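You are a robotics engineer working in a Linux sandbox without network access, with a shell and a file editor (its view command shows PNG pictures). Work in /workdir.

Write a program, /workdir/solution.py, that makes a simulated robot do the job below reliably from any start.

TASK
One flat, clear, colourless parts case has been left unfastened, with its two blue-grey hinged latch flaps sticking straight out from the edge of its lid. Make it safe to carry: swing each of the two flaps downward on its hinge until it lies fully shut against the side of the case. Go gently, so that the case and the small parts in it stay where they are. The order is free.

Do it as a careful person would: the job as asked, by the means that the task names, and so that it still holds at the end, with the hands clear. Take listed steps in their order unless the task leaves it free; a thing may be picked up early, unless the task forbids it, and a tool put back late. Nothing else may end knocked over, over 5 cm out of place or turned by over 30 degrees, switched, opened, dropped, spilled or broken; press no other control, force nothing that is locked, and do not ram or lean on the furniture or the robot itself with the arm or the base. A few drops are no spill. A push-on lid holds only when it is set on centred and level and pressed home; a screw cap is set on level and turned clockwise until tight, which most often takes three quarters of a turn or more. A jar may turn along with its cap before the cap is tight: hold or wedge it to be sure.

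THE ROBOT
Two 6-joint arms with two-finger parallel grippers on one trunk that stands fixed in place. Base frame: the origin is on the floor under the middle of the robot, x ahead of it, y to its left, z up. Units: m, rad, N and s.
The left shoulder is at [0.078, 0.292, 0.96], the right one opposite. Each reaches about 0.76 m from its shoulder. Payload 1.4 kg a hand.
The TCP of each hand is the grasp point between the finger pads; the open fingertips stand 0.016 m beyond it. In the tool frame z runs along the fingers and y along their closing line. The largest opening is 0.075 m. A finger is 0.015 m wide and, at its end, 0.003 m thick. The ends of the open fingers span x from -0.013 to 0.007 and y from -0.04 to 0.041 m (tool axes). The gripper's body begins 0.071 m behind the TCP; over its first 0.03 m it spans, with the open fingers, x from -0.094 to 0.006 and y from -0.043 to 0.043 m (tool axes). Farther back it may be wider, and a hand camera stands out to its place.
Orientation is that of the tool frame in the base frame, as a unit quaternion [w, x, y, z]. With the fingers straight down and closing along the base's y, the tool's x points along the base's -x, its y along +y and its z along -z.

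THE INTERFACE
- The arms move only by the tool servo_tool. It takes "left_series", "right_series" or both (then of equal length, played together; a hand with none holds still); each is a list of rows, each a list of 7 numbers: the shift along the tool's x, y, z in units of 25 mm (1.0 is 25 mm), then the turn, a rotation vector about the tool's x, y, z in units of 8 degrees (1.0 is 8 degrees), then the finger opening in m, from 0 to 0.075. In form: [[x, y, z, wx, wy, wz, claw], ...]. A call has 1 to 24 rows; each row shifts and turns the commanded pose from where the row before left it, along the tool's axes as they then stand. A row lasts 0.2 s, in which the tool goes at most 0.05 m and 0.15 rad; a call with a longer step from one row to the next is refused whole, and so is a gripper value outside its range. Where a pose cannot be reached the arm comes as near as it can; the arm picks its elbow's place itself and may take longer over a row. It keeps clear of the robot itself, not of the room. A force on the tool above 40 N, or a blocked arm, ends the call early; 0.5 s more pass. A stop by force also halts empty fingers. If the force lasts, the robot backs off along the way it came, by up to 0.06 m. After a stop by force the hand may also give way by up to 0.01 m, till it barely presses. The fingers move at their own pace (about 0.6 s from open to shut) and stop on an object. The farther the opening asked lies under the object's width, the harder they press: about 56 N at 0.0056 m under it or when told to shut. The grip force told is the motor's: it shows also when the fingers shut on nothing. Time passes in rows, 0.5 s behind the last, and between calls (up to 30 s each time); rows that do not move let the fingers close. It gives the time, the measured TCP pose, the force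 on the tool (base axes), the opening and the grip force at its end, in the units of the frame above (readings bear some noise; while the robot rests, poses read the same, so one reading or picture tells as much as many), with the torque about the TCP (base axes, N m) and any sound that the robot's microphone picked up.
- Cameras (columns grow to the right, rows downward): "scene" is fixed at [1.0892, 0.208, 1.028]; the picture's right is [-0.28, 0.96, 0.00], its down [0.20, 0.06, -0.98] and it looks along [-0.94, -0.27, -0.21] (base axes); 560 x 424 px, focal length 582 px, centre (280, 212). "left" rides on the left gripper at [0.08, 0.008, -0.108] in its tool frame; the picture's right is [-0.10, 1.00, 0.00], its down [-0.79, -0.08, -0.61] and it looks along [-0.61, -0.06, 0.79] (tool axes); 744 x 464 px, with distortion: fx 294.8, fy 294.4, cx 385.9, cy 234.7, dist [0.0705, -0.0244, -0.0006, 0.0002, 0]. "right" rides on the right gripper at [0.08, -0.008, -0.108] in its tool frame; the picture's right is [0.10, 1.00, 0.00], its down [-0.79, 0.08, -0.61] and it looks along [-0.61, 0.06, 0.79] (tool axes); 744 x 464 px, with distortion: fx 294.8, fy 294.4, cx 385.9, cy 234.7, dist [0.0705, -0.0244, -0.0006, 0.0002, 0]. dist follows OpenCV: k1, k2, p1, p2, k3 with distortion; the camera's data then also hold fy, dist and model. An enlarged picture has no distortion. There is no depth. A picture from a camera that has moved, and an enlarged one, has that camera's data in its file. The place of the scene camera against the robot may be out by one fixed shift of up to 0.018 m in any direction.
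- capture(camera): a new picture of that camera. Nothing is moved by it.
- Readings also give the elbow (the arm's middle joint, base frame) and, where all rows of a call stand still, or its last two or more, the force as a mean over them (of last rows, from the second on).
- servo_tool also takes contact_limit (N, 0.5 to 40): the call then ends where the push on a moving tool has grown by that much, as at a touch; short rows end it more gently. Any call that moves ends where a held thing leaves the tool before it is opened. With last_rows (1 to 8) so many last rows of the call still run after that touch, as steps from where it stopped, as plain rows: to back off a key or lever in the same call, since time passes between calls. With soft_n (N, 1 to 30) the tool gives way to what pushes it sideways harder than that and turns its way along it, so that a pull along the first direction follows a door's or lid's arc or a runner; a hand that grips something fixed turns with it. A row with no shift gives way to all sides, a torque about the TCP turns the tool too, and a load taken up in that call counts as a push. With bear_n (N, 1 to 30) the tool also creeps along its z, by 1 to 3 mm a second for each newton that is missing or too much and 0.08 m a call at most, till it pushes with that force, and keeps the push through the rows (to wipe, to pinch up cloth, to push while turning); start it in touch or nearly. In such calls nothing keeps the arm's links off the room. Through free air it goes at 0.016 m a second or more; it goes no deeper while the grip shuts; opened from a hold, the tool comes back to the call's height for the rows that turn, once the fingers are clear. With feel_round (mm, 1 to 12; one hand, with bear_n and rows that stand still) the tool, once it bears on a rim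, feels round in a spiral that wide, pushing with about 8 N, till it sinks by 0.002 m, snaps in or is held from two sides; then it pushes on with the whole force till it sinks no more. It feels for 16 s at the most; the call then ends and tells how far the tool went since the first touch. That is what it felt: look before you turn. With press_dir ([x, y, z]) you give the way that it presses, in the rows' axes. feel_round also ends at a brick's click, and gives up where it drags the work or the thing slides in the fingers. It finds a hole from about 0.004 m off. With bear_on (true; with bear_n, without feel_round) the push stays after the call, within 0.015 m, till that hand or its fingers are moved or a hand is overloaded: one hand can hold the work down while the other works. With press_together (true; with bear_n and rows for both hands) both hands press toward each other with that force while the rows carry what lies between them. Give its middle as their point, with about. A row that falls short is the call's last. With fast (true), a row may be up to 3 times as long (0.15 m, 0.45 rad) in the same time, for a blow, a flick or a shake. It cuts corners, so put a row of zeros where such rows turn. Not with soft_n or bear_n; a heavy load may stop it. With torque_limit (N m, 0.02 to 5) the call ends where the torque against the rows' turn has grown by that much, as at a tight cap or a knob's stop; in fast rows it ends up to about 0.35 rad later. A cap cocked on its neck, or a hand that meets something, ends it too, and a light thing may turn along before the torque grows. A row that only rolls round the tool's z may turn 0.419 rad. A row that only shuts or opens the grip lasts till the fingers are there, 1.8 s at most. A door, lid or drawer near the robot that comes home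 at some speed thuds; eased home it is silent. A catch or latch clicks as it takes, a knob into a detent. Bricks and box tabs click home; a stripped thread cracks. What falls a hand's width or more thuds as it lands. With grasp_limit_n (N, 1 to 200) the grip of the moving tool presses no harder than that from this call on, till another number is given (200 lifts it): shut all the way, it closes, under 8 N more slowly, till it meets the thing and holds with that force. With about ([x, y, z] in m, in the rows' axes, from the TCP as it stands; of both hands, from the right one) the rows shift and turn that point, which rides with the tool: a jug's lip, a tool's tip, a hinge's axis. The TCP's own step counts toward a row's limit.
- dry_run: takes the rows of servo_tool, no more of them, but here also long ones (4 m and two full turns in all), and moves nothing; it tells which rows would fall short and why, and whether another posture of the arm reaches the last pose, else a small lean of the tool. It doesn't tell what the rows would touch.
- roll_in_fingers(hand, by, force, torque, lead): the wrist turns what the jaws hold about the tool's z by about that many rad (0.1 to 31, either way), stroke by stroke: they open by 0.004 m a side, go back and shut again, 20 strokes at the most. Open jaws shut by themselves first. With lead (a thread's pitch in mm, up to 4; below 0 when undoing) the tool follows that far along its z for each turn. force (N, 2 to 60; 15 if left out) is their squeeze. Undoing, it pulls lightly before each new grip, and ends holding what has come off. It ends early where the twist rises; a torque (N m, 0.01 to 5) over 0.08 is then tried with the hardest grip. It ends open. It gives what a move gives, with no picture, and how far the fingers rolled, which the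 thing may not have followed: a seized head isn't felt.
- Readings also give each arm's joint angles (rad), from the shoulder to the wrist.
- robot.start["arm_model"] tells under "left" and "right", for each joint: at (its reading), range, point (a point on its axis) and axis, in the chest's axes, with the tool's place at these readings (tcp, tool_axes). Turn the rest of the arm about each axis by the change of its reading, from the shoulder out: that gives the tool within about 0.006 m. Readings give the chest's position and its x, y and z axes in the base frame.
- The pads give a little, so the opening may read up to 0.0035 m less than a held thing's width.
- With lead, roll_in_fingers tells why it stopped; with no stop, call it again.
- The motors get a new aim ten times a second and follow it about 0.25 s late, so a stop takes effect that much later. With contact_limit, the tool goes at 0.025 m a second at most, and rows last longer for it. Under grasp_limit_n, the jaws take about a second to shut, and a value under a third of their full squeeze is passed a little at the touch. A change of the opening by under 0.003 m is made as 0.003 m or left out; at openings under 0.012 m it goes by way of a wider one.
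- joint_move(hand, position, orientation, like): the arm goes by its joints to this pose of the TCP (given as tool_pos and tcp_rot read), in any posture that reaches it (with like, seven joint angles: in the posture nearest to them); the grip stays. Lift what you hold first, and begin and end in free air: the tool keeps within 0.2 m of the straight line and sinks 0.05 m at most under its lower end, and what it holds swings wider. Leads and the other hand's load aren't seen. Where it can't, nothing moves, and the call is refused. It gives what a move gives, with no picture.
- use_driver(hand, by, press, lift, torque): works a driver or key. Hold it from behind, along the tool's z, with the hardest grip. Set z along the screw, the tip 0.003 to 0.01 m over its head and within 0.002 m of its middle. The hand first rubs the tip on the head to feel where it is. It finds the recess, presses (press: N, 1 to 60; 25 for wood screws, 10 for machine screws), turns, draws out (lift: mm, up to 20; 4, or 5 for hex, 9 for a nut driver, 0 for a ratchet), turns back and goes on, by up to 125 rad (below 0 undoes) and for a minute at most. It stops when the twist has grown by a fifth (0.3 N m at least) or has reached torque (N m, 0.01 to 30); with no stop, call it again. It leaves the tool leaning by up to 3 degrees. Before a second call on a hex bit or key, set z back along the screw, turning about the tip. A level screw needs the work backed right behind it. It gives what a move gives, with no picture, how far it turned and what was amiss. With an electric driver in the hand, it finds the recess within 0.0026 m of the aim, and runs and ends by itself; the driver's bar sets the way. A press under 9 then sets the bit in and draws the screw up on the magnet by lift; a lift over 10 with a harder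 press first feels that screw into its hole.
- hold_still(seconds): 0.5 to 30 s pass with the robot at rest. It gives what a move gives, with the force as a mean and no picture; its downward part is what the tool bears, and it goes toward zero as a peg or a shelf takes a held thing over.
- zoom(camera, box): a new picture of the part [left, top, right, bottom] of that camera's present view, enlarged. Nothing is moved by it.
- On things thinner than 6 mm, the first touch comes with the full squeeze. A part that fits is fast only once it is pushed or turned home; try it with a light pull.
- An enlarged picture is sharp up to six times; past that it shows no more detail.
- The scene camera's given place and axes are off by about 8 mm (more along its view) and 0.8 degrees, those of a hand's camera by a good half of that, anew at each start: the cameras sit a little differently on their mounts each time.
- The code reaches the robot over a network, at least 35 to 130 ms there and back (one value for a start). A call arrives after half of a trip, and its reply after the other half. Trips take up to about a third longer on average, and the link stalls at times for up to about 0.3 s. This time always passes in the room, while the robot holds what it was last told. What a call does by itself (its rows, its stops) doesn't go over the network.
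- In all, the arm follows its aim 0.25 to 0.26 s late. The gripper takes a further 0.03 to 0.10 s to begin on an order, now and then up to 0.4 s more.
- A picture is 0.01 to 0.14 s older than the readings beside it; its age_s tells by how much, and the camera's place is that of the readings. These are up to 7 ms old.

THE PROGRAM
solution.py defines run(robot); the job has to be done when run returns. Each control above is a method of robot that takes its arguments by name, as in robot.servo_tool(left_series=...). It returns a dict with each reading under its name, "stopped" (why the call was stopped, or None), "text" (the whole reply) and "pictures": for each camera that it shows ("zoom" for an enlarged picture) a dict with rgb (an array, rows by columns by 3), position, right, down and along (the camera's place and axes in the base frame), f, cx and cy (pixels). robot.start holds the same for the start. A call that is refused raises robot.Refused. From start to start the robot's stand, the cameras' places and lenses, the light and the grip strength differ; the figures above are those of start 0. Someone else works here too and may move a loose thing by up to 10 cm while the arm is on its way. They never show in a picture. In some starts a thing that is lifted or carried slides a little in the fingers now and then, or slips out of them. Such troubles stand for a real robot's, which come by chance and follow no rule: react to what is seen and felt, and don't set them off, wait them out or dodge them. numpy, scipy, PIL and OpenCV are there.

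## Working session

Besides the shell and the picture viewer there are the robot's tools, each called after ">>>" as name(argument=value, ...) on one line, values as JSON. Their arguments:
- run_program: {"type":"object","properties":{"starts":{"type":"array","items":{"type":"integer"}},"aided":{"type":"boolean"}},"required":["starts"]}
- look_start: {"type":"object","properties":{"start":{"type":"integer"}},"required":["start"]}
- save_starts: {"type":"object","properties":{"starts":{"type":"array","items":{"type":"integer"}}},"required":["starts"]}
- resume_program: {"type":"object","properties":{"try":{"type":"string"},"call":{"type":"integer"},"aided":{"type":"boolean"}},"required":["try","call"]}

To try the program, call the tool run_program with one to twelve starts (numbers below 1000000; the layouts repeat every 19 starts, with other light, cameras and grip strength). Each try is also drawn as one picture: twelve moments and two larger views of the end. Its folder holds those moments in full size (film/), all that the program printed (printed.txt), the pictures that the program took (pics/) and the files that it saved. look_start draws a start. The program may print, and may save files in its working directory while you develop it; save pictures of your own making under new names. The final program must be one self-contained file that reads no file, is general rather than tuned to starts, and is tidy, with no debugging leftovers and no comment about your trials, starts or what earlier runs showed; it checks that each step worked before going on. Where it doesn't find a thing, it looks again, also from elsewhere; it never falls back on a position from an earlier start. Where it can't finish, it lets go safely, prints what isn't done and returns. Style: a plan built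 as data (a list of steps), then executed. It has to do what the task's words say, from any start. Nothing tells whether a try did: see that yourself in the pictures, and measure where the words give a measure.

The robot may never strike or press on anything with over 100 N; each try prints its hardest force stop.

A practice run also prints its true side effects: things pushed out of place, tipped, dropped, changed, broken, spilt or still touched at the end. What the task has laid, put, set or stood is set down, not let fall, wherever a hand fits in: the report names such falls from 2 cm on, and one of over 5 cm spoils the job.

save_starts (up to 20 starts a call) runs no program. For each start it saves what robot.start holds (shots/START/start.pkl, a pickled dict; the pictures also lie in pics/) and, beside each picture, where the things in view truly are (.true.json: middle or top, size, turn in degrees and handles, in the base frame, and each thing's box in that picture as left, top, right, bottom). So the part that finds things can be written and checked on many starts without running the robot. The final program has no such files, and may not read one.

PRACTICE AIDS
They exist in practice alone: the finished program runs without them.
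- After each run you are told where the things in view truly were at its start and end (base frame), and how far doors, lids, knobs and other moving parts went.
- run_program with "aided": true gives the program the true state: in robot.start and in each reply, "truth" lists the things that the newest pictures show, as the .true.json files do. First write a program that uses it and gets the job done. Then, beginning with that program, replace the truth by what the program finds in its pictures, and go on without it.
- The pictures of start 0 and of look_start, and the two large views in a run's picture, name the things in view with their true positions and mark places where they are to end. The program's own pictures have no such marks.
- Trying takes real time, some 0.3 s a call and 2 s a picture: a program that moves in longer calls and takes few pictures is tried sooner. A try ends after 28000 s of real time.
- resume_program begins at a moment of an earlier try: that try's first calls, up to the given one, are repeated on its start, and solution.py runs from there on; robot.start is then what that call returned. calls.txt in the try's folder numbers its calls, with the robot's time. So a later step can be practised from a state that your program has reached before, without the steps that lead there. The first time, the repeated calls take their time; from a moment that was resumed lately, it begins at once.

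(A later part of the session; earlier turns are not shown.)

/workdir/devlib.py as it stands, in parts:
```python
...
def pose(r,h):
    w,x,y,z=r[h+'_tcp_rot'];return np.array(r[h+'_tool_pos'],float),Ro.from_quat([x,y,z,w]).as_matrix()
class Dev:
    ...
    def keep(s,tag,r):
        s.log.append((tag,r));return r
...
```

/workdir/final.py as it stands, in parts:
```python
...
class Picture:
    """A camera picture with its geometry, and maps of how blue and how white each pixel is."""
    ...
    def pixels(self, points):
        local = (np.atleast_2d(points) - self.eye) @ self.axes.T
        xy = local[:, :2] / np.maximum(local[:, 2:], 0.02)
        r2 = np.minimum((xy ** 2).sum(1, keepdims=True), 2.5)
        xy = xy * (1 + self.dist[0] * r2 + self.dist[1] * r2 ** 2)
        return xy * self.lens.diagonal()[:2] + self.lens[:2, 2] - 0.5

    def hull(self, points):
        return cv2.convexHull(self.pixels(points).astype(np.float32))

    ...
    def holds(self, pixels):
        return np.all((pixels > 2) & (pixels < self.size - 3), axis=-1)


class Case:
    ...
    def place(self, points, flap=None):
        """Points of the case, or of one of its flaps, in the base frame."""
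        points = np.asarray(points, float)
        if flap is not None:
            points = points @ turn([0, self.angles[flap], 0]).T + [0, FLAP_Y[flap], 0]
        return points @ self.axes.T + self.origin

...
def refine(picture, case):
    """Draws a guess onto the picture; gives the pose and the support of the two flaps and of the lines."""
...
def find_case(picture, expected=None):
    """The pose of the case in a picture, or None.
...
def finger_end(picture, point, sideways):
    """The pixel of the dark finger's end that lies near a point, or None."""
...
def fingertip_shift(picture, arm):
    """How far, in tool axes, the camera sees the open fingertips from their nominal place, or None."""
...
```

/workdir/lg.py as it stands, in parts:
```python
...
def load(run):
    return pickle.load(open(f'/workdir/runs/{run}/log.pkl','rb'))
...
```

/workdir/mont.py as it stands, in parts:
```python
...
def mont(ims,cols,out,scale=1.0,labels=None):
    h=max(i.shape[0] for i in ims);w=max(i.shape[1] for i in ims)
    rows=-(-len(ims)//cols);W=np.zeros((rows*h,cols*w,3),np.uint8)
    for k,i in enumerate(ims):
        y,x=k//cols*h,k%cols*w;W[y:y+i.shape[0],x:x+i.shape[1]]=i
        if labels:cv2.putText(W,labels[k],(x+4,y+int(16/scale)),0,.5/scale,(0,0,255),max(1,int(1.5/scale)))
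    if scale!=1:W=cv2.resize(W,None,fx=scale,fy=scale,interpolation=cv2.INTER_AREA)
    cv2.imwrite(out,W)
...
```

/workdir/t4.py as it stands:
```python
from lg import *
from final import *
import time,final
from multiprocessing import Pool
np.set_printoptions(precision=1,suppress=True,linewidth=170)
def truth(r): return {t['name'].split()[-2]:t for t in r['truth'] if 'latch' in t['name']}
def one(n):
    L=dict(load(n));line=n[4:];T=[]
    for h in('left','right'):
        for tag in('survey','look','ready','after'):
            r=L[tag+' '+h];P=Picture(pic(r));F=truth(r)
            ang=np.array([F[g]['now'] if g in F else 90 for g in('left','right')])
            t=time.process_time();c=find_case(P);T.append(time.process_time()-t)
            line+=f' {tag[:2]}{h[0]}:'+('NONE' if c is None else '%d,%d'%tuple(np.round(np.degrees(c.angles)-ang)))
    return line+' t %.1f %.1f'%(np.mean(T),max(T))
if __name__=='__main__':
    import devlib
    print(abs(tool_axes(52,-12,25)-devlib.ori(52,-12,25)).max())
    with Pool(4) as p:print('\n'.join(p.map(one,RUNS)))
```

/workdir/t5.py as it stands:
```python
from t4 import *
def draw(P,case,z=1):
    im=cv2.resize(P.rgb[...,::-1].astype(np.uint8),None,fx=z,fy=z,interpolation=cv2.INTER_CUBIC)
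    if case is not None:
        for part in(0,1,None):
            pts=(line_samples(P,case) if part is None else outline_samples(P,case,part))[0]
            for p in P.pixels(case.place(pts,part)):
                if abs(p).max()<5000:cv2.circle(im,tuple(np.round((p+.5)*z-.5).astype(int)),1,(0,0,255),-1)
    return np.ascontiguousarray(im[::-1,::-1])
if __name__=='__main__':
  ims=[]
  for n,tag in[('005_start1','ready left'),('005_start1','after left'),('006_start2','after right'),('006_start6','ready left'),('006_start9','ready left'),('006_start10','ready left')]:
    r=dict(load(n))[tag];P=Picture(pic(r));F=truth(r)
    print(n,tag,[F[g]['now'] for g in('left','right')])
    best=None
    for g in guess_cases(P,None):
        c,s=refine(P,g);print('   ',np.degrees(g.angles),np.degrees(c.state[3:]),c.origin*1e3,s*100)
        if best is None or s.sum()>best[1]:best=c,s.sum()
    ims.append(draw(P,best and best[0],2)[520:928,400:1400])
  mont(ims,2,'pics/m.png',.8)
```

>>> run_program(starts=[100,101,102,103,104,105,106,107,108,109,110,111])

```text
start 100: the program ran to its end; ended at 67 s after 69 calls; force stops 0; side effects: none; picture: runs/011_start100/film.png
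truly, at the start (base frame, m): upper clear parts case left latch middle [0.626, 0.08, 0.797], turned to 90.0 degrees (shut 0.0, open 90.0); upper clear parts case right latch middle [0.626, -0.081, 0.797], turned to 90.0 degrees (shut 0.0, open 90.0); wheel hex middle [0.673, 0.084, 0.756], turned -113.0 degrees; wheel hex middle [0.675, 0.116, 0.756], turned -105.0 degrees; wheel hex middle [0.675, 0.017, 0.756], turned -96.0 degrees; wheel hex middle [0.673, -0.015, 0.756], turned -80.0 degrees; wheel hex middle [0.699, 0.099, 0.756], turned -104.0 degrees
truly, at the end (base frame, m): upper clear parts case left latch middle [0.633, 0.08, 0.783], turned to 0.0 degrees (shut 0.0, open 90.0); upper clear parts case right latch middle [0.633, -0.081, 0.783], turned to -0.0 degrees (shut 0.0, open 90.0); brass pinion middle [0.673, -0.115, 0.757], turned -98.0 degrees; wheel hex middle [0.675, 0.116, 0.756], turned -105.0 degrees; wheel hex middle [0.673, 0.084, 0.756], turned -113.0 degrees; brass pinion middle [0.675, -0.083, 0.757], turned -71.0 degrees; brass pinion middle [0.699, -0.1, 0.757], turned -97.0 degrees; wheel hex middle [0.699, 0.099, 0.756], turned -104.0 degrees; wheel hex middle [0.673, -0.015, 0.756], turned -80.0 degrees; wheel hex middle [0.675, 0.017, 0.756], turned -96.0 degrees; wheel hex middle [0.699, 0.0, 0.756], turned -98.0 degrees; upper clear parts case lid middle [0.73, 0.0, 0.794], turned to -0.0 degrees (shut 0.0, open 115.0); cream spur gear middle [0.772, -0.1, 0.757], turned -90.0 degrees; cream spur gear middle [0.772, 0.099, 0.757], turned -90.0 degrees; upper clear parts case middle [0.728, 0.0, 0.77], turned -90.0 degrees
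truly, parts that move: upper clear parts case left latch turns from 0 (shut) to 90 (open) degrees: 90 at the start, 0 to 90 on the way, 0 at the end; upper clear parts case right latch turns from 0 (shut) to 90 (open) degrees: 90 at the start, -0 to 90 on the way, -0 at the end; upper clear parts case lid turns from 0 (shut) to 115 (open) degrees: -0 at the start, -0 to -0 on the way, -0 at the end; servo spline turns from -60 (shut) to 60 (open) degrees: -0 at the start, -0 to -0 on the way, -0 at the end
Both flaps are shut.

start 101: the program ran to its end; ended at 67 s after 68 calls; force stops 0; side effects: none; picture: runs/011_start101/film.png
truly, at the start (base frame, m): upper clear parts case left latch middle [0.676, 0.03, 0.797], turned to 90.0 degrees (shut 0.0, open 90.0); upper clear parts case right latch middle [0.676, -0.131, 0.797], turned to 90.0 degrees (shut 0.0, open 90.0); wheel hex middle [0.725, 0.066, 0.756], turned -105.0 degrees; wheel hex middle [0.723, 0.034, 0.756], turned -113.0 degrees; wheel hex middle [0.749, 0.049, 0.756], turned -104.0 degrees; wheel hex middle [0.725, -0.033, 0.756], turned -96.0 degrees; wheel hex middle [0.723, -0.065, 0.756], turned -80.0 degrees; wheel hex middle [0.749, -0.05, 0.756], turned -98.0 degrees
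truly, at the end (base frame, m): upper clear parts case left latch middle [0.683, 0.03, 0.783], turned to 0.0 degrees (shut 0.0, open 90.0); upper clear parts case right latch middle [0.683, -0.131, 0.783], turned to 0.1 degrees (shut 0.0, open 90.0); brass pinion middle [0.723, -0.165, 0.757], turned -98.0 degrees; brass pinion middle [0.725, -0.133, 0.757], turned -71.0 degrees; brass pinion middle [0.749, -0.15, 0.757], turned -97.0 degrees; wheel hex middle [0.723, -0.065, 0.756], turned -80.0 degrees; wheel hex middle [0.725, 0.066, 0.756], turned -105.0 degrees; wheel hex middle [0.723, 0.034, 0.756], turned -113.0 degrees; wheel hex middle [0.725, -0.033, 0.756], turned -96.0 degrees; wheel hex middle [0.749, -0.05, 0.756], turned -98.0 degrees; wheel hex middle [0.749, 0.049, 0.756], turned -104.0 degrees; upper clear parts case lid middle [0.78, -0.05, 0.794], turned to -0.0 degrees (shut 0.0, open 115.0)
truly, parts that move: upper clear parts case left latch turns from 0 (shut) to 90 (open) degrees: 90 at the start, 0 to 90 on the way, 0 at the end; upper clear parts case right latch turns from 0 (shut) to 90 (open) degrees: 90 at the start, 0.1 to 90 on the way, 0.1 at the end; upper clear parts case lid turns from 0 (shut) to 115 (open) degrees: -0 at the start, -0 to -0 on the way, -0 at the end
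Both flaps are shut.

start 102: the program ran to its end; ended at 70 s after 71 calls; force stops 0; side effects: none; picture: runs/011_start102/film.png
truly, at the start (base frame, m): upper clear parts case left latch middle [0.676, 0.08, 0.797], turned to 90.0 degrees (shut 0.0, open 90.0); upper clear parts case right latch middle [0.676, -0.081, 0.797], turned to 90.0 degrees (shut 0.0, open 90.0); wheel hex middle [0.725, 0.116, 0.756], turned -105.0 degrees; wheel hex middle [0.723, 0.084, 0.756], turned -113.0 degrees; wheel hex middle [0.725, 0.017, 0.756], turned -96.0 degrees; wheel hex middle [0.749, 0.099, 0.756], turned -104.0 degrees; wheel hex middle [0.723, -0.015, 0.756], turned -80.0 degrees; wheel hex middle [0.749, 0.0, 0.756], turned -98.0 degrees
truly, at the end (base frame, m): upper clear parts case left latch middle [0.683, 0.08, 0.783], turned to 0.0 degrees (shut 0.0, open 90.0); upper clear parts case right latch middle [0.683, -0.081, 0.783], turned to 0.1 degrees (shut 0.0, open 90.0); brass pinion middle [0.723, -0.115, 0.757], turned -98.0 degrees; wheel hex middle [0.725, 0.116, 0.756], turned -105.0 degrees; brass pinion middle [0.725, -0.083, 0.757], turned -71.0 degrees; wheel hex middle [0.723, 0.084, 0.756], turned -113.0 degrees; brass pinion middle [0.749, -0.1, 0.757], turned -97.0 degrees; wheel hex middle [0.749, 0.099, 0.756], turned -104.0 degrees; wheel hex middle [0.723, -0.015, 0.756], turned -80.0 degrees; wheel hex middle [0.725, 0.017, 0.756], turned -96.0 degrees
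truly, parts that move: upper clear parts case left latch turns from 0 (shut) to 90 (open) degrees: 90 at the start, 0 to 90 on the way, 0 at the end; upper clear parts case right latch turns from 0 (shut) to 90 (open) degrees: 90 at the start, 0.1 to 90 on the way, 0.1 at the end; upper clear parts case lid turns from 0 (shut) to 115 (open) degrees: -0 at the start, -0 to -0 on the way, -0 at the end; servo spline turns from -60 (shut) to 60 (open) degrees: -0 at the start, -0 to -0 on the way, -0 at the end
Both flaps are shut.

start 103: the program ran to its end; ended at 66 s after 71 calls; force stops 0; side effects: none; picture: runs/011_start103/film.png
truly, at the start (base frame, m): upper clear parts case left latch middle [0.626, 0.13, 0.797], turned to 90.0 degrees (shut 0.0, open 90.0); upper clear parts case right latch middle [0.626, -0.031, 0.797], turned to 90.0 degrees (shut 0.0, open 90.0); wheel hex middle [0.675, 0.166, 0.756], turned -105.0 degrees; wheel hex middle [0.673, 0.134, 0.756], turned -113.0 degrees; wheel hex middle [0.675, 0.067, 0.756], turned -96.0 degrees; wheel hex middle [0.699, 0.149, 0.756], turned -104.0 degrees; wheel hex middle [0.673, 0.035, 0.756], turned -80.0 degrees; wheel hex middle [0.699, 0.05, 0.756], turned -98.0 degrees; brass pinion middle [0.673, -0.065, 0.757], turned -98.0 degrees; upper clear parts case lid middle [0.73, 0.05, 0.794], turned to -0.0 degrees (shut 0.0, open 115.0); brass pinion middle [0.675, -0.033, 0.757], turned -71.0 degrees; upper clear parts case middle [0.728, 0.05, 0.77], turned -90.0 degrees
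truly, at the end (base frame, m): upper clear parts case left latch middle [0.633, 0.13, 0.783], turned to 0.0 degrees (shut 0.0, open 90.0); upper clear parts case right latch middle [0.633, -0.031, 0.783], turned to 0.1 degrees (shut 0.0, open 90.0); wheel hex middle [0.675, 0.166, 0.756], turned -105.0 degrees; wheel hex middle [0.673, 0.134, 0.756], turned -113.0 degrees; wheel hex middle [0.699, 0.149, 0.756], turned -104.0 degrees; wheel hex middle [0.675, 0.067, 0.756], turned -96.0 degrees; brass pinion middle [0.673, -0.065, 0.757], turned -98.0 degrees; wheel hex middle [0.673, 0.035, 0.756], turned -80.0 degrees; brass pinion middle [0.675, -0.033, 0.757], turned -71.0 degrees; wheel hex middle [0.699, 0.05, 0.756], turned -98.0 degrees; brass pinion middle [0.699, -0.05, 0.757], turned -97.0 degrees; upper clear parts case lid middle [0.73, 0.05, 0.794], turned to -0.0 degrees (shut 0.0, open 115.0); upper clear parts case middle [0.728, 0.05, 0.77], turned -90.0 degrees; cream spur gear middle [0.772, 0.149, 0.757], turned -90.0 degrees; rod end middle [0.767, 0.067, 0.755], turned -94.0 degrees
truly, parts that move: upper clear parts case left latch turns from 0 (shut) to 90 (open) degrees: 90 at the start, 0 to 90 on the way, 0 at the end; upper clear parts case right latch turns from 0 (shut) to 90 (open) degrees: 90 at the start, 0.1 to 90 on the way, 0.1 at the end; upper clear parts case lid turns from 0 (shut) to 115 (open) degrees: -0 at the start, -0 to -0 on the way, -0 at the end; servo spline turns from -60 (shut) to 60 (open) degrees: -0 at the start, -0 to -0 on the way, -0 at the end
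Both flaps are shut.

start 104: the program ran to its end; ended at 66 s after 67 calls; force stops 0; side effects: none; picture: runs/011_start104/film.png
truly, at the start (base frame, m): upper clear parts case left latch middle [0.626, 0.08, 0.797], turned to 90.0 degrees (shut 0.0, open 90.0); upper clear parts case right latch middle [0.626, -0.081, 0.797], turned to 90.0 degrees (shut 0.0, open 90.0); brass pinion middle [0.673, -0.115, 0.757], turned -98.0 degrees; wheel hex middle [0.673, -0.015, 0.756], turned -80.0 degrees; wheel hex middle [0.675, 0.017, 0.756], turned -96.0 degrees; brass pinion middle [0.699, -0.1, 0.757], turned -97.0 degrees
truly, at the end (base frame, m): upper clear parts case left latch middle [0.633, 0.08, 0.783], turned to 0.0 degrees (shut 0.0, open 90.0); upper clear parts case right latch middle [0.633, -0.081, 0.783], turned to 0.1 degrees (shut 0.0, open 90.0); brass pinion middle [0.673, -0.115, 0.757], turned -98.0 degrees; wheel hex middle [0.675, 0.116, 0.756], turned -105.0 degrees; wheel hex middle [0.673, 0.084, 0.756], turned -113.0 degrees; brass pinion middle [0.675, -0.083, 0.757], turned -71.0 degrees; brass pinion middle [0.699, -0.1, 0.757], turned -97.0 degrees; wheel hex middle [0.699, 0.099, 0.756], turned -104.0 degrees; wheel hex middle [0.673, -0.015, 0.756], turned -80.0 degrees; wheel hex middle [0.675, 0.017, 0.756], turned -96.0 degrees; wheel hex middle [0.699, 0.0, 0.756], turned -98.0 degrees; upper clear parts case lid middle [0.73, 0.0, 0.794], turned to -0.0 degrees (shut 0.0, open 115.0); cream spur gear middle [0.772, -0.1, 0.757], turned -90.0 degrees; cream spur gear middle [0.772, 0.099, 0.757], turned -90.0 degrees; upper clear parts case middle [0.728, 0.0, 0.77], turned -90.0 degrees
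truly, parts that move: upper clear parts case left latch turns from 0 (shut) to 90 (open) degrees: 90 at the start, 0 to 90 on the way, 0 at the end; upper clear parts case right latch turns from 0 (shut) to 90 (open) degrees: 90 at the start, 0.1 to 90 on the way, 0.1 at the end; upper clear parts case lid turns from 0 (shut) to 115 (open) degrees: -0 at the start, -0 to -0 on the way, -0 at the end; servo spline turns from -60 (shut) to 60 (open) degrees: -0 at the start, -0 to -0 on the way, -0 at the end
Both flaps are shut.

start 105: the program ran to its end; ended at 67 s after 68 calls; force stops 0; side effects: none; picture: runs/011_start105/film.png
truly, at the start (base frame, m): upper clear parts case left latch middle [0.676, 0.03, 0.797], turned to 90.0 degrees (shut 0.0, open 90.0); upper clear parts case right latch middle [0.676, -0.131, 0.797], turned to 90.0 degrees (shut 0.0, open 90.0); brass pinion middle [0.723, -0.165, 0.757], turned -98.0 degrees; brass pinion middle [0.725, -0.133, 0.757], turned -71.0 degrees
truly, at the end (base frame, m): upper clear parts case left latch middle [0.683, 0.03, 0.783], turned to 0.0 degrees (shut 0.0, open 90.0); upper clear parts case right latch middle [0.683, -0.131, 0.783], turned to 0.1 degrees (shut 0.0, open 90.0); brass pinion middle [0.723, -0.165, 0.757], turned -98.0 degrees; brass pinion middle [0.725, -0.133, 0.757], turned -71.0 degrees; brass pinion middle [0.749, -0.15, 0.757], turned -97.0 degrees; wheel hex middle [0.723, -0.065, 0.756], turned -80.0 degrees; wheel hex middle [0.725, 0.066, 0.756], turned -105.0 degrees; wheel hex middle [0.725, -0.033, 0.756], turned -96.0 degrees; wheel hex middle [0.723, 0.034, 0.756], turned -113.0 degrees; wheel hex middle [0.749, -0.05,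 0.756], turned -98.0 degrees; wheel hex middle [0.749, 0.049, 0.756], turned -104.0 degrees; upper clear parts case lid middle [0.78, -0.05, 0.794], turned to -0.0 degrees (shut 0.0, open 115.0)
truly, parts that move: upper clear parts case left latch turns from 0 (shut) to 90 (open) degrees: 90 at the start, 0 to 90 on the way, 0 at the end; upper clear parts case right latch turns from 0 (shut) to 90 (open) degrees: 90 at the start, 0.1 to 90 on the way, 0.1 at the end; upper clear parts case lid turns from 0 (shut) to 115 (open) degrees: -0 at the start, -0 to -0 on the way, -0 at the end
Both flaps are shut.

start 106: the program ran to its end; ended at 73 s after 69 calls; force stops 0; side effects: none; picture: runs/011_start106/film.png
truly, at the start (base frame, m): upper clear parts case left latch middle [0.676, 0.08, 0.797], turned to 90.0 degrees (shut 0.0, open 90.0); upper clear parts case right latch middle [0.676, -0.081, 0.797], turned to 90.0 degrees (shut 0.0, open 90.0)
truly, at the end (base frame, m): upper clear parts case left latch middle [0.683, 0.08, 0.783], turned to -0.0 degrees (shut 0.0, open 90.0); upper clear parts case right latch middle [0.683, -0.081, 0.783], turned to 0.1 degrees (shut 0.0, open 90.0); wheel hex middle [0.725, 0.116, 0.756], turned -105.0 degrees; brass pinion middle [0.723, -0.115, 0.757], turned -98.0 degrees; wheel hex middle [0.723, 0.084, 0.756], turned -113.0 degrees; brass pinion middle [0.725, -0.083, 0.757], turned -71.0 degrees; wheel hex middle [0.749, 0.099, 0.756], turned -104.0 degrees; brass pinion middle [0.749, -0.1, 0.757], turned -97.0 degrees; wheel hex middle [0.725, 0.017, 0.756], turned -96.0 degrees; wheel hex middle [0.723, -0.015, 0.756], turned -80.0 degrees
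truly, parts that move: upper clear parts case left latch turns from 0 (shut) to 90 (open) degrees: 90 at the start, -0 to 90 on the way, -0 at the end; upper clear parts case right latch turns from 0 (shut) to 90 (open) degrees: 90 at the start, 0.1 to 90 on the way, 0.1 at the end; upper clear parts case lid turns from 0 (shut) to 115 (open) degrees: -0 at the start, -0 to -0 on the way, -0 at the end; servo spline turns from -60 (shut) to 60 (open) degrees: -0 at the start, -0 to -0 on the way, -0 at the end
Both flaps are shut.

start 107: the program ran to its end; ended at 64 s after 70 calls; force stops 0; side effects: none; picture: runs/011_start107/film.png
truly, at the start (base frame, m): upper clear parts case left latch middle [0.626, 0.08, 0.797], turned to 90.0 degrees (shut 0.0, open 90.0); upper clear parts case right latch middle [0.626, -0.081, 0.797], turned to 90.0 degrees (shut 0.0, open 90.0); brass pinion middle [0.673, -0.115, 0.757], turned -98.0 degrees; brass pinion middle [0.675, -0.083, 0.757], turned -71.0 degrees; wheel hex middle [0.673, -0.015, 0.756], turned -80.0 degrees; brass pinion middle [0.699, -0.1, 0.757], turned -97.0 degrees; wheel hex middle [0.675, 0.017, 0.756], turned -96.0 degrees; wheel hex middle [0.699, 0.0, 0.756], turned -98.0 degrees; upper clear parts case lid middle [0.73, 0.0, 0.794], turned to -0.0 degrees (shut 0.0, open 115.0); upper clear parts case middle [0.728, 0.0, 0.77], turned -90.0 degrees; wheel hex middle [0.675, 0.116, 0.756], turned -105.0 degrees; cream spur gear middle [0.772, -0.1, 0.757], turned -90.0 degrees; wheel hex middle [0.699, 0.099, 0.756], turned -104.0 degrees
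truly, at the end (base frame, m): upper clear parts case left latch middle [0.633, 0.08, 0.783], turned to 0.0 degrees (shut 0.0, open 90.0); upper clear parts case right latch middle [0.633, -0.081, 0.783], turned to 0.1 degrees (shut 0.0, open 90.0); wheel hex middle [0.675, 0.116, 0.756], turned -105.0 degrees; brass pinion middle [0.673, -0.115, 0.757], turned -98.0 degrees; wheel hex middle [0.673, 0.084, 0.756], turned -113.0 degrees; brass pinion middle [0.675, -0.083, 0.757], turned -71.0 degrees; wheel hex middle [0.699, 0.099, 0.756], turned -104.0 degrees; brass pinion middle [0.699, -0.1, 0.757], turned -97.0 degrees; wheel hex middle [0.675, 0.017, 0.756], turned -96.0 degrees; wheel hex middle [0.673, -0.015, 0.756], turned -80.0 degrees; wheel hex middle [0.699, 0.0, 0.756], turned -98.0 degrees; upper clear parts case lid middle [0.73, 0.0, 0.794], turned to -0.0 degrees (shut 0.0, open 115.0); cream spur gear middle [0.772, 0.099, 0.757], turned -90.0 degrees; cream spur gear middle [0.772, -0.1, 0.757], turned -90.0 degrees; upper clear parts case middle [0.728, 0.0, 0.77], turned -90.0 degrees
truly, parts that move: upper clear parts case left latch turns from 0 (shut) to 90 (open) degrees: 90 at the start, 0 to 90 on the way, 0 at the end; upper clear parts case right latch turns from 0 (shut) to 90 (open) degrees: 90 at the start, 0.1 to 90 on the way, 0.1 at the end; upper clear parts case lid turns from 0 (shut) to 115 (open) degrees: -0 at the start, -0 to -0 on the way, -0 at the end; servo spline turns from -60 (shut) to 60 (open) degrees: -0 at the start, -0 to -0 on the way, -0 at the end
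Both flaps are shut.

start 108: the program ran to its end; ended at 65 s after 68 calls; force stops 0; side effects: none; picture: runs/011_start108/film.png
truly, at the start (base frame, m): upper clear parts case left latch middle [0.676, 0.03, 0.797], turned to 90.0 degrees (shut 0.0, open 90.0); upper clear parts case right latch middle [0.676, -0.131, 0.797], turned to 90.0 degrees (shut 0.0, open 90.0); brass pinion middle [0.723, -0.165, 0.757], turned -98.0 degrees; brass pinion middle [0.725, -0.133, 0.757], turned -71.0 degrees
truly, at the end (base frame, m): upper clear parts case left latch middle [0.683, 0.03, 0.783], turned to 0.0 degrees (shut 0.0, open 90.0); upper clear parts case right latch middle [0.683, -0.131, 0.783], turned to 0.1 degrees (shut 0.0, open 90.0); brass pinion middle [0.723, -0.165, 0.757], turned -98.0 degrees; brass pinion middle [0.725, -0.133, 0.757], turned -71.0 degrees; brass pinion middle [0.749, -0.15, 0.757], turned -97.0 degrees; wheel hex middle [0.725, 0.066, 0.756], turned -105.0 degrees; wheel hex middle [0.723, -0.065, 0.756], turned -80.0 degrees; wheel hex middle [0.723, 0.034, 0.756], turned -113.0 degrees; wheel hex middle [0.725, -0.033, 0.756], turned -96.0 degrees; wheel hex middle [0.749, 0.049, 0.756], turned -104.0 degrees; wheel hex middle [0.749, -0.05, 0.756], turned -98.0 degrees; upper clear parts case lid middle [0.78, -0.05, 0.794], turned to -0.0 degrees (shut 0.0, open 115.0)
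truly, parts that move: upper clear parts case left latch turns from 0 (shut) to 90 (open) degrees: 90 at the start, 0 to 90 on the way, 0 at the end; upper clear parts case right latch turns from 0 (shut) to 90 (open) degrees: 90 at the start, 0.1 to 90 on the way, 0.1 at the end; upper clear parts case lid turns from 0 (shut) to 115 (open) degrees: -0 at the start, -0 to -0 on the way, -0 at the end
Both flaps are shut.

start 109: the program ran to its end; ended at 73 s after 71 calls; force stops 0; side effects: none; picture: runs/011_start109/film.png
truly, at the start (base frame, m): upper clear parts case left latch middle [0.676, 0.08, 0.797], turned to 90.0 degrees (shut 0.0, open 90.0); upper clear parts case right latch middle [0.676, -0.081, 0.797], turned to 90.0 degrees (shut 0.0, open 90.0); brass pinion middle [0.723, -0.115, 0.757], turned -98.0 degrees; brass pinion middle [0.725, -0.083, 0.757], turned -71.0 degrees
truly, at the end (base frame, m): upper clear parts case left latch middle [0.683, 0.08, 0.783], turned to 0.0 degrees (shut 0.0, open 90.0); upper clear parts case right latch middle [0.683, -0.081, 0.783], turned to 0.1 degrees (shut 0.0, open 90.0); brass pinion middle [0.723, -0.115, 0.757], turned -98.0 degrees; wheel hex middle [0.725, 0.116, 0.756], turned -105.0 degrees; wheel hex middle [0.723, 0.084, 0.756], turned -113.0 degrees; brass pinion middle [0.725, -0.083, 0.757], turned -71.0 degrees; brass pinion middle [0.749, -0.1, 0.757], turned -97.0 degrees; wheel hex middle [0.749, 0.099, 0.756], turned -104.0 degrees; wheel hex middle [0.723, -0.015, 0.756], turned -80.0 degrees; wheel hex middle [0.725, 0.017, 0.756], turned -96.0 degrees
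truly, parts that move: upper clear parts case left latch turns from 0 (shut) to 90 (open) degrees: 90 at the start, 0 to 90 on the way, 0 at the end; upper clear parts case right latch turns from 0 (shut) to 90 (open) degrees: 90 at the start, 0.1 to 90 on the way, 0.1 at the end; upper clear parts case lid turns from 0 (shut) to 115 (open) degrees: -0 at the start, -0 to -0 on the way, -0 at the end; servo spline turns from -60 (shut) to 60 (open) degrees: -0 at the start, -0 to -0 on the way, -0 at the end
Both flaps are shut.

start 110: the program ran to its end; ended at 68 s after 70 calls; force stops 0; side effects: none; picture: runs/011_start110/film.png
truly, at the start (base frame, m): upper clear parts case left latch middle [0.676, 0.03, 0.797], turned to 90.0 degrees (shut 0.0, open 90.0); upper clear parts case right latch middle [0.676, -0.131, 0.797], turned to 90.0 degrees (shut 0.0, open 90.0); brass pinion middle [0.723, -0.165, 0.757], turned -98.0 degrees
truly, at the end (base frame, m): upper clear parts case left latch middle [0.683, 0.03, 0.783], turned to 0.0 degrees (shut 0.0, open 90.0); upper clear parts case right latch middle [0.683, -0.131, 0.783], turned to 0.1 degrees (shut 0.0, open 90.0); brass pinion middle [0.723, -0.165, 0.757], turned -98.0 degrees; brass pinion middle [0.725, -0.133, 0.757], turned -71.0 degrees; brass pinion middle [0.749, -0.15, 0.757], turned -97.0 degrees; wheel hex middle [0.725, 0.066, 0.756], turned -105.0 degrees; wheel hex middle [0.723, -0.065, 0.756], turned -80.0 degrees; wheel hex middle [0.723, 0.034, 0.756], turned -113.0 degrees; wheel hex middle [0.725, -0.033, 0.756], turned -96.0 degrees; wheel hex middle [0.749, 0.049, 0.756], turned -104.0 degrees; wheel hex middle [0.749, -0.05, 0.756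], turned -98.0 degrees; upper clear parts case lid middle [0.78, -0.05, 0.794], turned to -0.0 degrees (shut 0.0, open 115.0)
truly, parts that move: upper clear parts case left latch turns from 0 (shut) to 90 (open) degrees: 90 at the start, 0 to 90 on the way, 0 at the end; upper clear parts case right latch turns from 0 (shut) to 90 (open) degrees: 90 at the start, 0.1 to 90 on the way, 0.1 at the end; upper clear parts case lid turns from 0 (shut) to 115 (open) degrees: -0 at the start, -0 to -0 on the way, -0 at the end
Both flaps are shut.

start 111: the program ran to its end; ended at 69 s after 73 calls; force stops 0; side effects: none; picture: runs/011_start111/film.png
truly, at the start (base frame, m): upper clear parts case left latch middle [0.676, 0.08, 0.797], turned to 90.0 degrees (shut 0.0, open 90.0); upper clear parts case right latch middle [0.676, -0.081, 0.797], turned to 90.0 degrees (shut 0.0, open 90.0)
truly, at the end (base frame, m): upper clear parts case left latch middle [0.683, 0.08, 0.783], turned to -0.0 degrees (shut 0.0, open 90.0); upper clear parts case right latch middle [0.683, -0.081, 0.783], turned to 0.1 degrees (shut 0.0, open 90.0); brass pinion middle [0.723, -0.115, 0.757], turned -98.0 degrees; wheel hex middle [0.725, 0.116, 0.756], turned -105.0 degrees; brass pinion middle [0.725, -0.083, 0.757], turned -71.0 degrees; wheel hex middle [0.723, 0.084, 0.756], turned -113.0 degrees; brass pinion middle [0.749, -0.1, 0.757], turned -97.0 degrees; wheel hex middle [0.749, 0.099, 0.756], turned -104.0 degrees; wheel hex middle [0.723, -0.015, 0.756], turned -80.0 degrees; wheel hex middle [0.725, 0.017, 0.756], turned -96.0 degrees
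truly, parts that move: upper clear parts case left latch turns from 0 (shut) to 90 (open) degrees: 90 at the start, 0 to 90 on the way, -0 at the end; upper clear parts case right latch turns from 0 (shut) to 90 (open) degrees: 90 at the start, 0.1 to 90 on the way, 0.1 at the end; upper clear parts case lid turns from 0 (shut) to 115 (open) degrees: -0 at the start, -0 to -0 on the way, -0 at the end; servo spline turns from -60 (shut) to 60 (open) degrees: -0 at the start, -0 to -0 on the way, -0 at the end
Both flaps are shut.
```

```bash
cd /workdir && python3 rep.py 011
```

```text
011_start100 l2[ 5.5  0.8 -5. ] r2[-1.7  1.5 -4.8] o93,93 o90,90 o90,89 [l n15 end 10.0,-11.1 y0 click out@hinge 10.4..11.8] o-1,90 o5,87 o4,89 [r n17 end 8.8,-10.5 y1 click out@hinge 11.0..11.5] o4,5 o0,-8  Both flaps are shut.
011_start101 l2[0.8 2.  0.2] r2[-4.  -0.1  7.4] o87,77 o91,90 o90,89 [l n16 end 9.0,-11.2 y-0 click out@hinge 11.2..12.2] o-2,90 o0,91 o1,90 [r n15 end 10.8,-12.1 y-0 click out@hinge 11.0..11.4] o1,-1 o0,-1  Both flaps are shut.
011_start102 l3[-0.2 -1.8 -4.4] r2[-2.4 -4.2  0.2] o90,91 o90,89 o90,89 [l n15 end 11.3,-14.3 y0 click out@hinge 9.9..12.6] o-1,89 o0,91 o0,91 [r n17 end 8.8,-11.3 y1 click out@hinge 10.9..12.2] o-1,-3 o0,-2  Both flaps are shut.
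011_start103 l4[-2.1  1.5 -1.7] r2[ 1.7  2.1 -1. ] o90,90 o90,89 o90,89 [l n14 end 11.4,-12.4 y0 click out@hinge 11.9..13.4] o-2,90 o1,91 o1,90 [r n16 end 8.6,-9.3 y1 click out@hinge 11.2..12.2] o1,-2 o0,-1  Both flaps are shut.
011_start104 l2[-1.5 -3.8  2.4] r2[ 1.5 -1.9  2.7] o90,90 o91,90 o90,89 [l n15 end 10.2,-11.0 y-0 click out@hinge 10.4..11.6] o-2,90 o1,90 o1,91 [r n15 end 8.7,-9.6 y1 click out@hinge 10.2..12.6] o1,-1 o1,-2  Both flaps are shut.
011_start105 l2[ 3.3  2.1 -0.9] r2[-1.6  1.9  0.3] o87,88 o91,90 o89,89 [l n16 end 9.7,-12.6 y-0 click out@hinge 11.1..11.8] o-1,90 o0,90 o1,90 [r n15 end 9.3,-9.9 y1 click out@hinge 10.2..13.1] o0,-1 o0,-1  Both flaps are shut.
011_start106 l2[ 0.3  2.7 -5. ] r2[-0.7 -0.6  6.6] o92,91 o90,89 o90,89 [l n17 end 9.0,-11.5 y-1 click out@hinge 10.1..12.8] o-2,89 o1,90 o1,91 [r n15 end 9.9,-11.1 y1 click out@hinge 10.3..12.6] o0,-1 o0,-1  Both flaps are shut.
011_start107 l2[ 0.5  3.6 -3.2] r3[ 3.1 -2.8 -1.5] o90,90 o91,89 o89,89 [l n15 end 11.2,-12.6 y0 click out@hinge 10.4..11.9] o-2,89 o0,90 o1,90 [r n16 end 8.6,-10.4 y1 click out@hinge 10.4..12.4] o0,-1 o1,-2  Both flaps are shut.
011_start108 l2[-4.4  0.1  6.9] r2[1.2 0.2 0.3] o90,89 o91,89 o89,89 [l n16 end 9.2,-10.8 y0 click out@hinge 10.5..12.1] o-1,90 o1,91 o1,90 [r n15 end 8.6,-8.9 y1 click out@hinge 9.8..12.8] o1,0 o0,-1  Both flaps are shut.
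011_start109 l2[ 5.1  0.9 -5.4] r2[ 2.6  1.5 -5. ] o90,90 o91,90 o91,90 [l n17 end 8.4,-10.0 y-0 click out@hinge 10.7..11.7] o-2,91 o0,90 o1,90 [r n17 end 9.4,-11.4 y0 click out@hinge 10.5..11.7] o0,0 o0,-1  Both flaps are shut.
011_start110 l2[ 2.4 -1.1 -2.3] r2[ 2.2  0.2 -4.6] o88,89 o90,90 o90,89 [l n16 end 9.3,-8.8 y-0 click out@hinge 10.9..11.9] o-2,90 o1,90 o1,90 [r n17 end 8.3,-11.9 y0 click out@hinge 11.3..12.1] o0,-1 o1,-1  Both flaps are shut.
011_start111 l4[ 4.8 -1.2  3.4] r2[ 5.5  2.1 -4.2] o89,81 o91,91 o89,89 [l n16 end 8.8,-10.3 y0 click out@hinge 9.5..12.1] o-2,90 o1,91 o1,90 [r n16 end 9.0,-11.9 y0 click out@hinge 10.9..12.1] o1,-1 o1,-1  Both flaps are shut.
```

```bash
cd /workdir && cat > t9.py <<'EOF'
from t5 import *
from devlib import pose
import types,sys,glob
ims=[];lab=[]
for d in sorted(glob.glob('runs/01[01]_*')+glob.glob('runs/00[89]_*')):
    log=pickle.load(open(d+'/log.pkl','rb'));res={'left':[],'right':[]}
    for n,k,r in log:
        if n=='servo_tool':mv=r
        if n=='zoom':
            h=k['camera'];p,R=pose(mv,h);a=types.SimpleNamespace(position=p,axes=R,opening=mv[h+'_gripper_width'])
            P=Picture(pic(r));s=fingertip_shift(P,a)
            ends=[finger_end(P,p+R@NEAR_EDGE+sd*(a.opening+.0024)*R[:,1],R[:,1]) for sd in(-.5,.5)]
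            im=np.ascontiguousarray(pic(r)['rgb'][...,::-1])
            for e in ends:
                if e is not None:cv2.circle(im,tuple(int(v) for v in e),8,(0,0,255),2)
            res[h].append((s,im[::-1,::-1]))
    for h,v in res.items():
        if len(v)>2:
            print(d,h,[None if s is None else np.round(s*1e3,1).tolist() for s,_ in v])
            ims+=[v[0][1],v[1][1]];lab+=[d[5:]+h+' 1',d[5:]+h+' 2']
log=pickle.load(open('runs/011_start100/log.pkl','rb'))
caps=[(r,log[i+1][1]) for i,(n,k,r) in enumerate(log) if n=='capture']
P=Picture(pic(caps[-2][0]));c=find_case(P);print(np.degrees(c.angles),refine(P,c)[1]*100)
ims+=[draw(P,c,3)[928:,750:1494],draw(P,None,3)[928:,750:1494]];lab+=['100 fit','100']
mont(ims,4,'pics/m.png',.5,lab)
EOF
python3 t9.py
```

```text
runs/010_start0 left [None, [2.9, -1.2, 0.2], [2.7, -1.3, 0.8]]
runs/011_start102 left [None, [0.5, -1.4, -3.9], [-0.9, -2.2, -5.0]]
runs/011_start103 left [[-3.0, 2.0, 0.6], [-2.4, 1.4, -1.6], [-0.4, 2.1, -3.6], [-1.8, 1.6, -1.9]]
runs/011_start107 right [None, [3.4, -2.9, -1.4], [2.7, -2.6, -1.6]]
runs/011_start111 left [None, [3.9, -1.1, 3.9], [2.1, -1.2, 1.0], [5.6, -1.3, 2.9]]
[3.735  4.9394] [81.3078 81.6719 98.6633]
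```

View /workdir/pics/m.png

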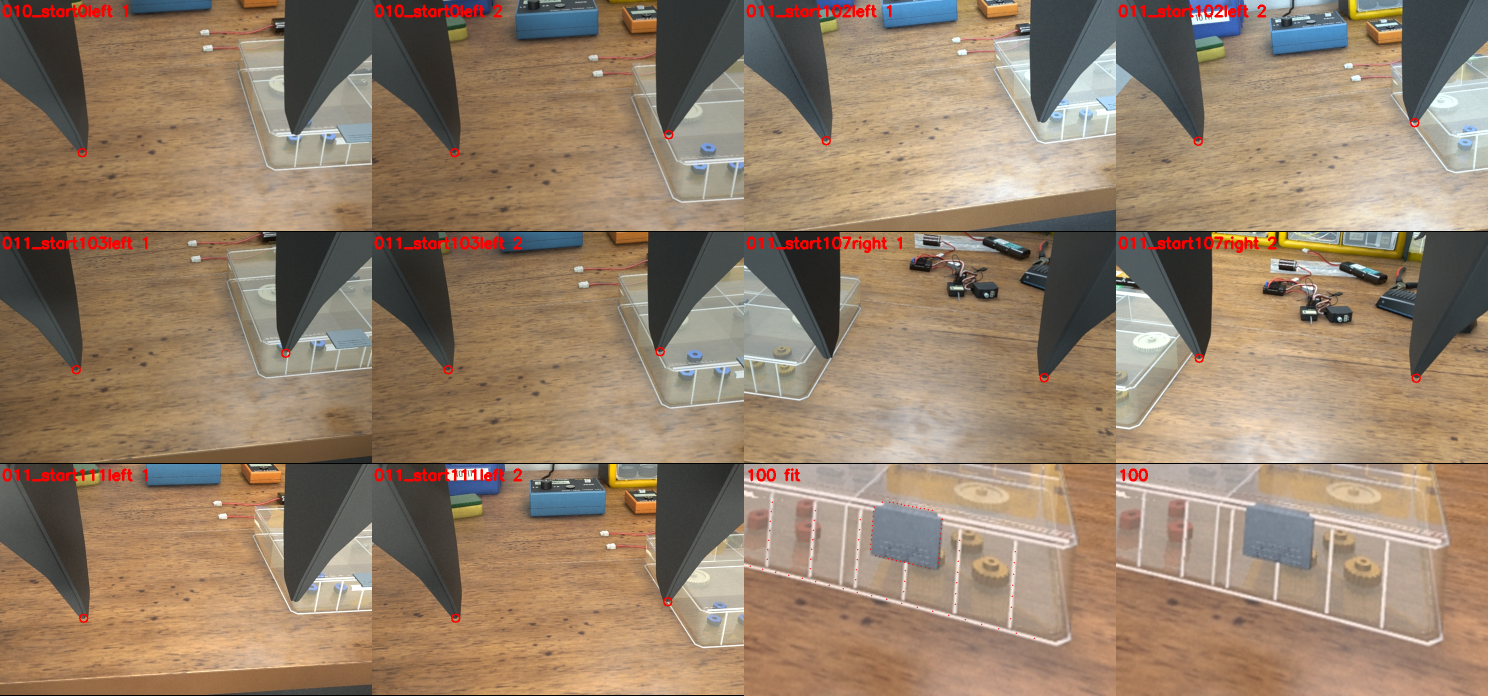

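```bash
cd /workdir && cat > t10.py <<'EOF'
from t5 import *
import glob
np.set_printoptions(precision=2)
rows=[];names=[];keep={}
for d in sorted(glob.glob('runs/01[01]_*')+glob.glob('runs/00[89]_*')):
    log=pickle.load(open(d+'/log.pkl','rb'));seen=set()
    for i,(n,k,r) in enumerate(log):
        if n=='<observe' and k['ret']:
            cap=log[i-1][2];h=k['arm'];flap=int(h=='right')
            if h in seen or k['case'][6+flap]>.2:continue
            seen.add(h);P=Picture(pic(cap));c=find_case(P)
            if c is None:print('none',d,h);continue
            L=np.log(cv2.GaussianBlur(P.rgb,(0,0),.7)+12);ch=np.dstack([L[...,1]-L[...,0],L[...,2]-L[...,1]])
            m=cv2.erode(cv2.fillPoly(np.zeros(L.shape[:2],np.uint8),[np.round(P.hull(c.place(FLAP_CORNERS,flap))).astype(np.int32)],1),np.ones((5,5)))>0
            G=np.median(P.rgb[385:455,290:480].reshape(-1,3),0);G=np.log(P.rgb[385:455,290:480].reshape(-1,3).mean(0));g=np.diff(G)
            px=np.round(P.pixels(c.place([[FOOT_X,y,FOOT_Z] for y in np.linspace(-.1,.1,30)]))).astype(int);px=px[P.holds(px)]
            rows.append([*np.median(ch[m],0),*g,*np.median(ch[px[:,1],px[:,0]],0),*refine(P,c)[1],np.degrees(c.angles[flap])]);names.append(d[5:]+h[0])
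            keep[names[-1]]=P
A=np.array(rows);print('flap cy,vi | gripper | rim | support | angle');print(A.mean(0));print(A.std(0));print(A.min(0));print(A.max(0))
for j in (0,1):
    k=np.polyfit(A[:,2+j],A[:,j],1);print(k,np.std(A[:,j]-np.polyval(k,A[:,2+j])))
o=np.argsort(A[:,6:8].min(1))[:4]
for i in o:print(names[i],A[i])
ims=[]
for i in o:
    P=keep[names[i]];ims+=[P.rgb[::-1,::-1,::-1].astype(np.uint8),cv2.applyColorMap(np.clip((P.blue+.5)*255,0,255).astype(np.uint8),cv2.COLORMAP_TURBO)[::-1,::-1]]
mont(ims,4,'pics/m.png',.55)
EOF
OMP_NUM_THREADS=1 python3 t10.py
```

```text
none runs/008_start2 right
flap cy,vi | gripper | rim | support | angle
[ 0.14  0.08  0.05  0.01 -0.03 -0.04  0.97  0.98  0.99 -1.26]
[0.03 0.03 0.04 0.04 0.03 0.02 0.03 0.03 0.01 1.11]
[ 0.07 -0.   -0.04 -0.08 -0.1  -0.09  0.81  0.82  0.97 -2.99]
[0.22 0.16 0.15 0.11 0.03 0.   0.99 0.99 1.   4.94]
[0.76 0.1 ] 0.009296757776787136
[0.79 0.07] 0.006436642132292711
011_start100r [ 0.07  0.08 -0.04  0.02 -0.1  -0.06  0.81  0.82  0.99  4.94]
011_start102r [ 0.14  0.12  0.05  0.07 -0.04 -0.01  0.9   0.98  0.99 -2.86]
011_start101l [ 0.1   0.03  0.01 -0.05 -0.06 -0.08  0.98  0.94  0.98 -1.99]
010_start0l [ 0.16  0.07  0.07 -0.01 -0.02 -0.05  0.95  0.98  0.98 -1.63]
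```

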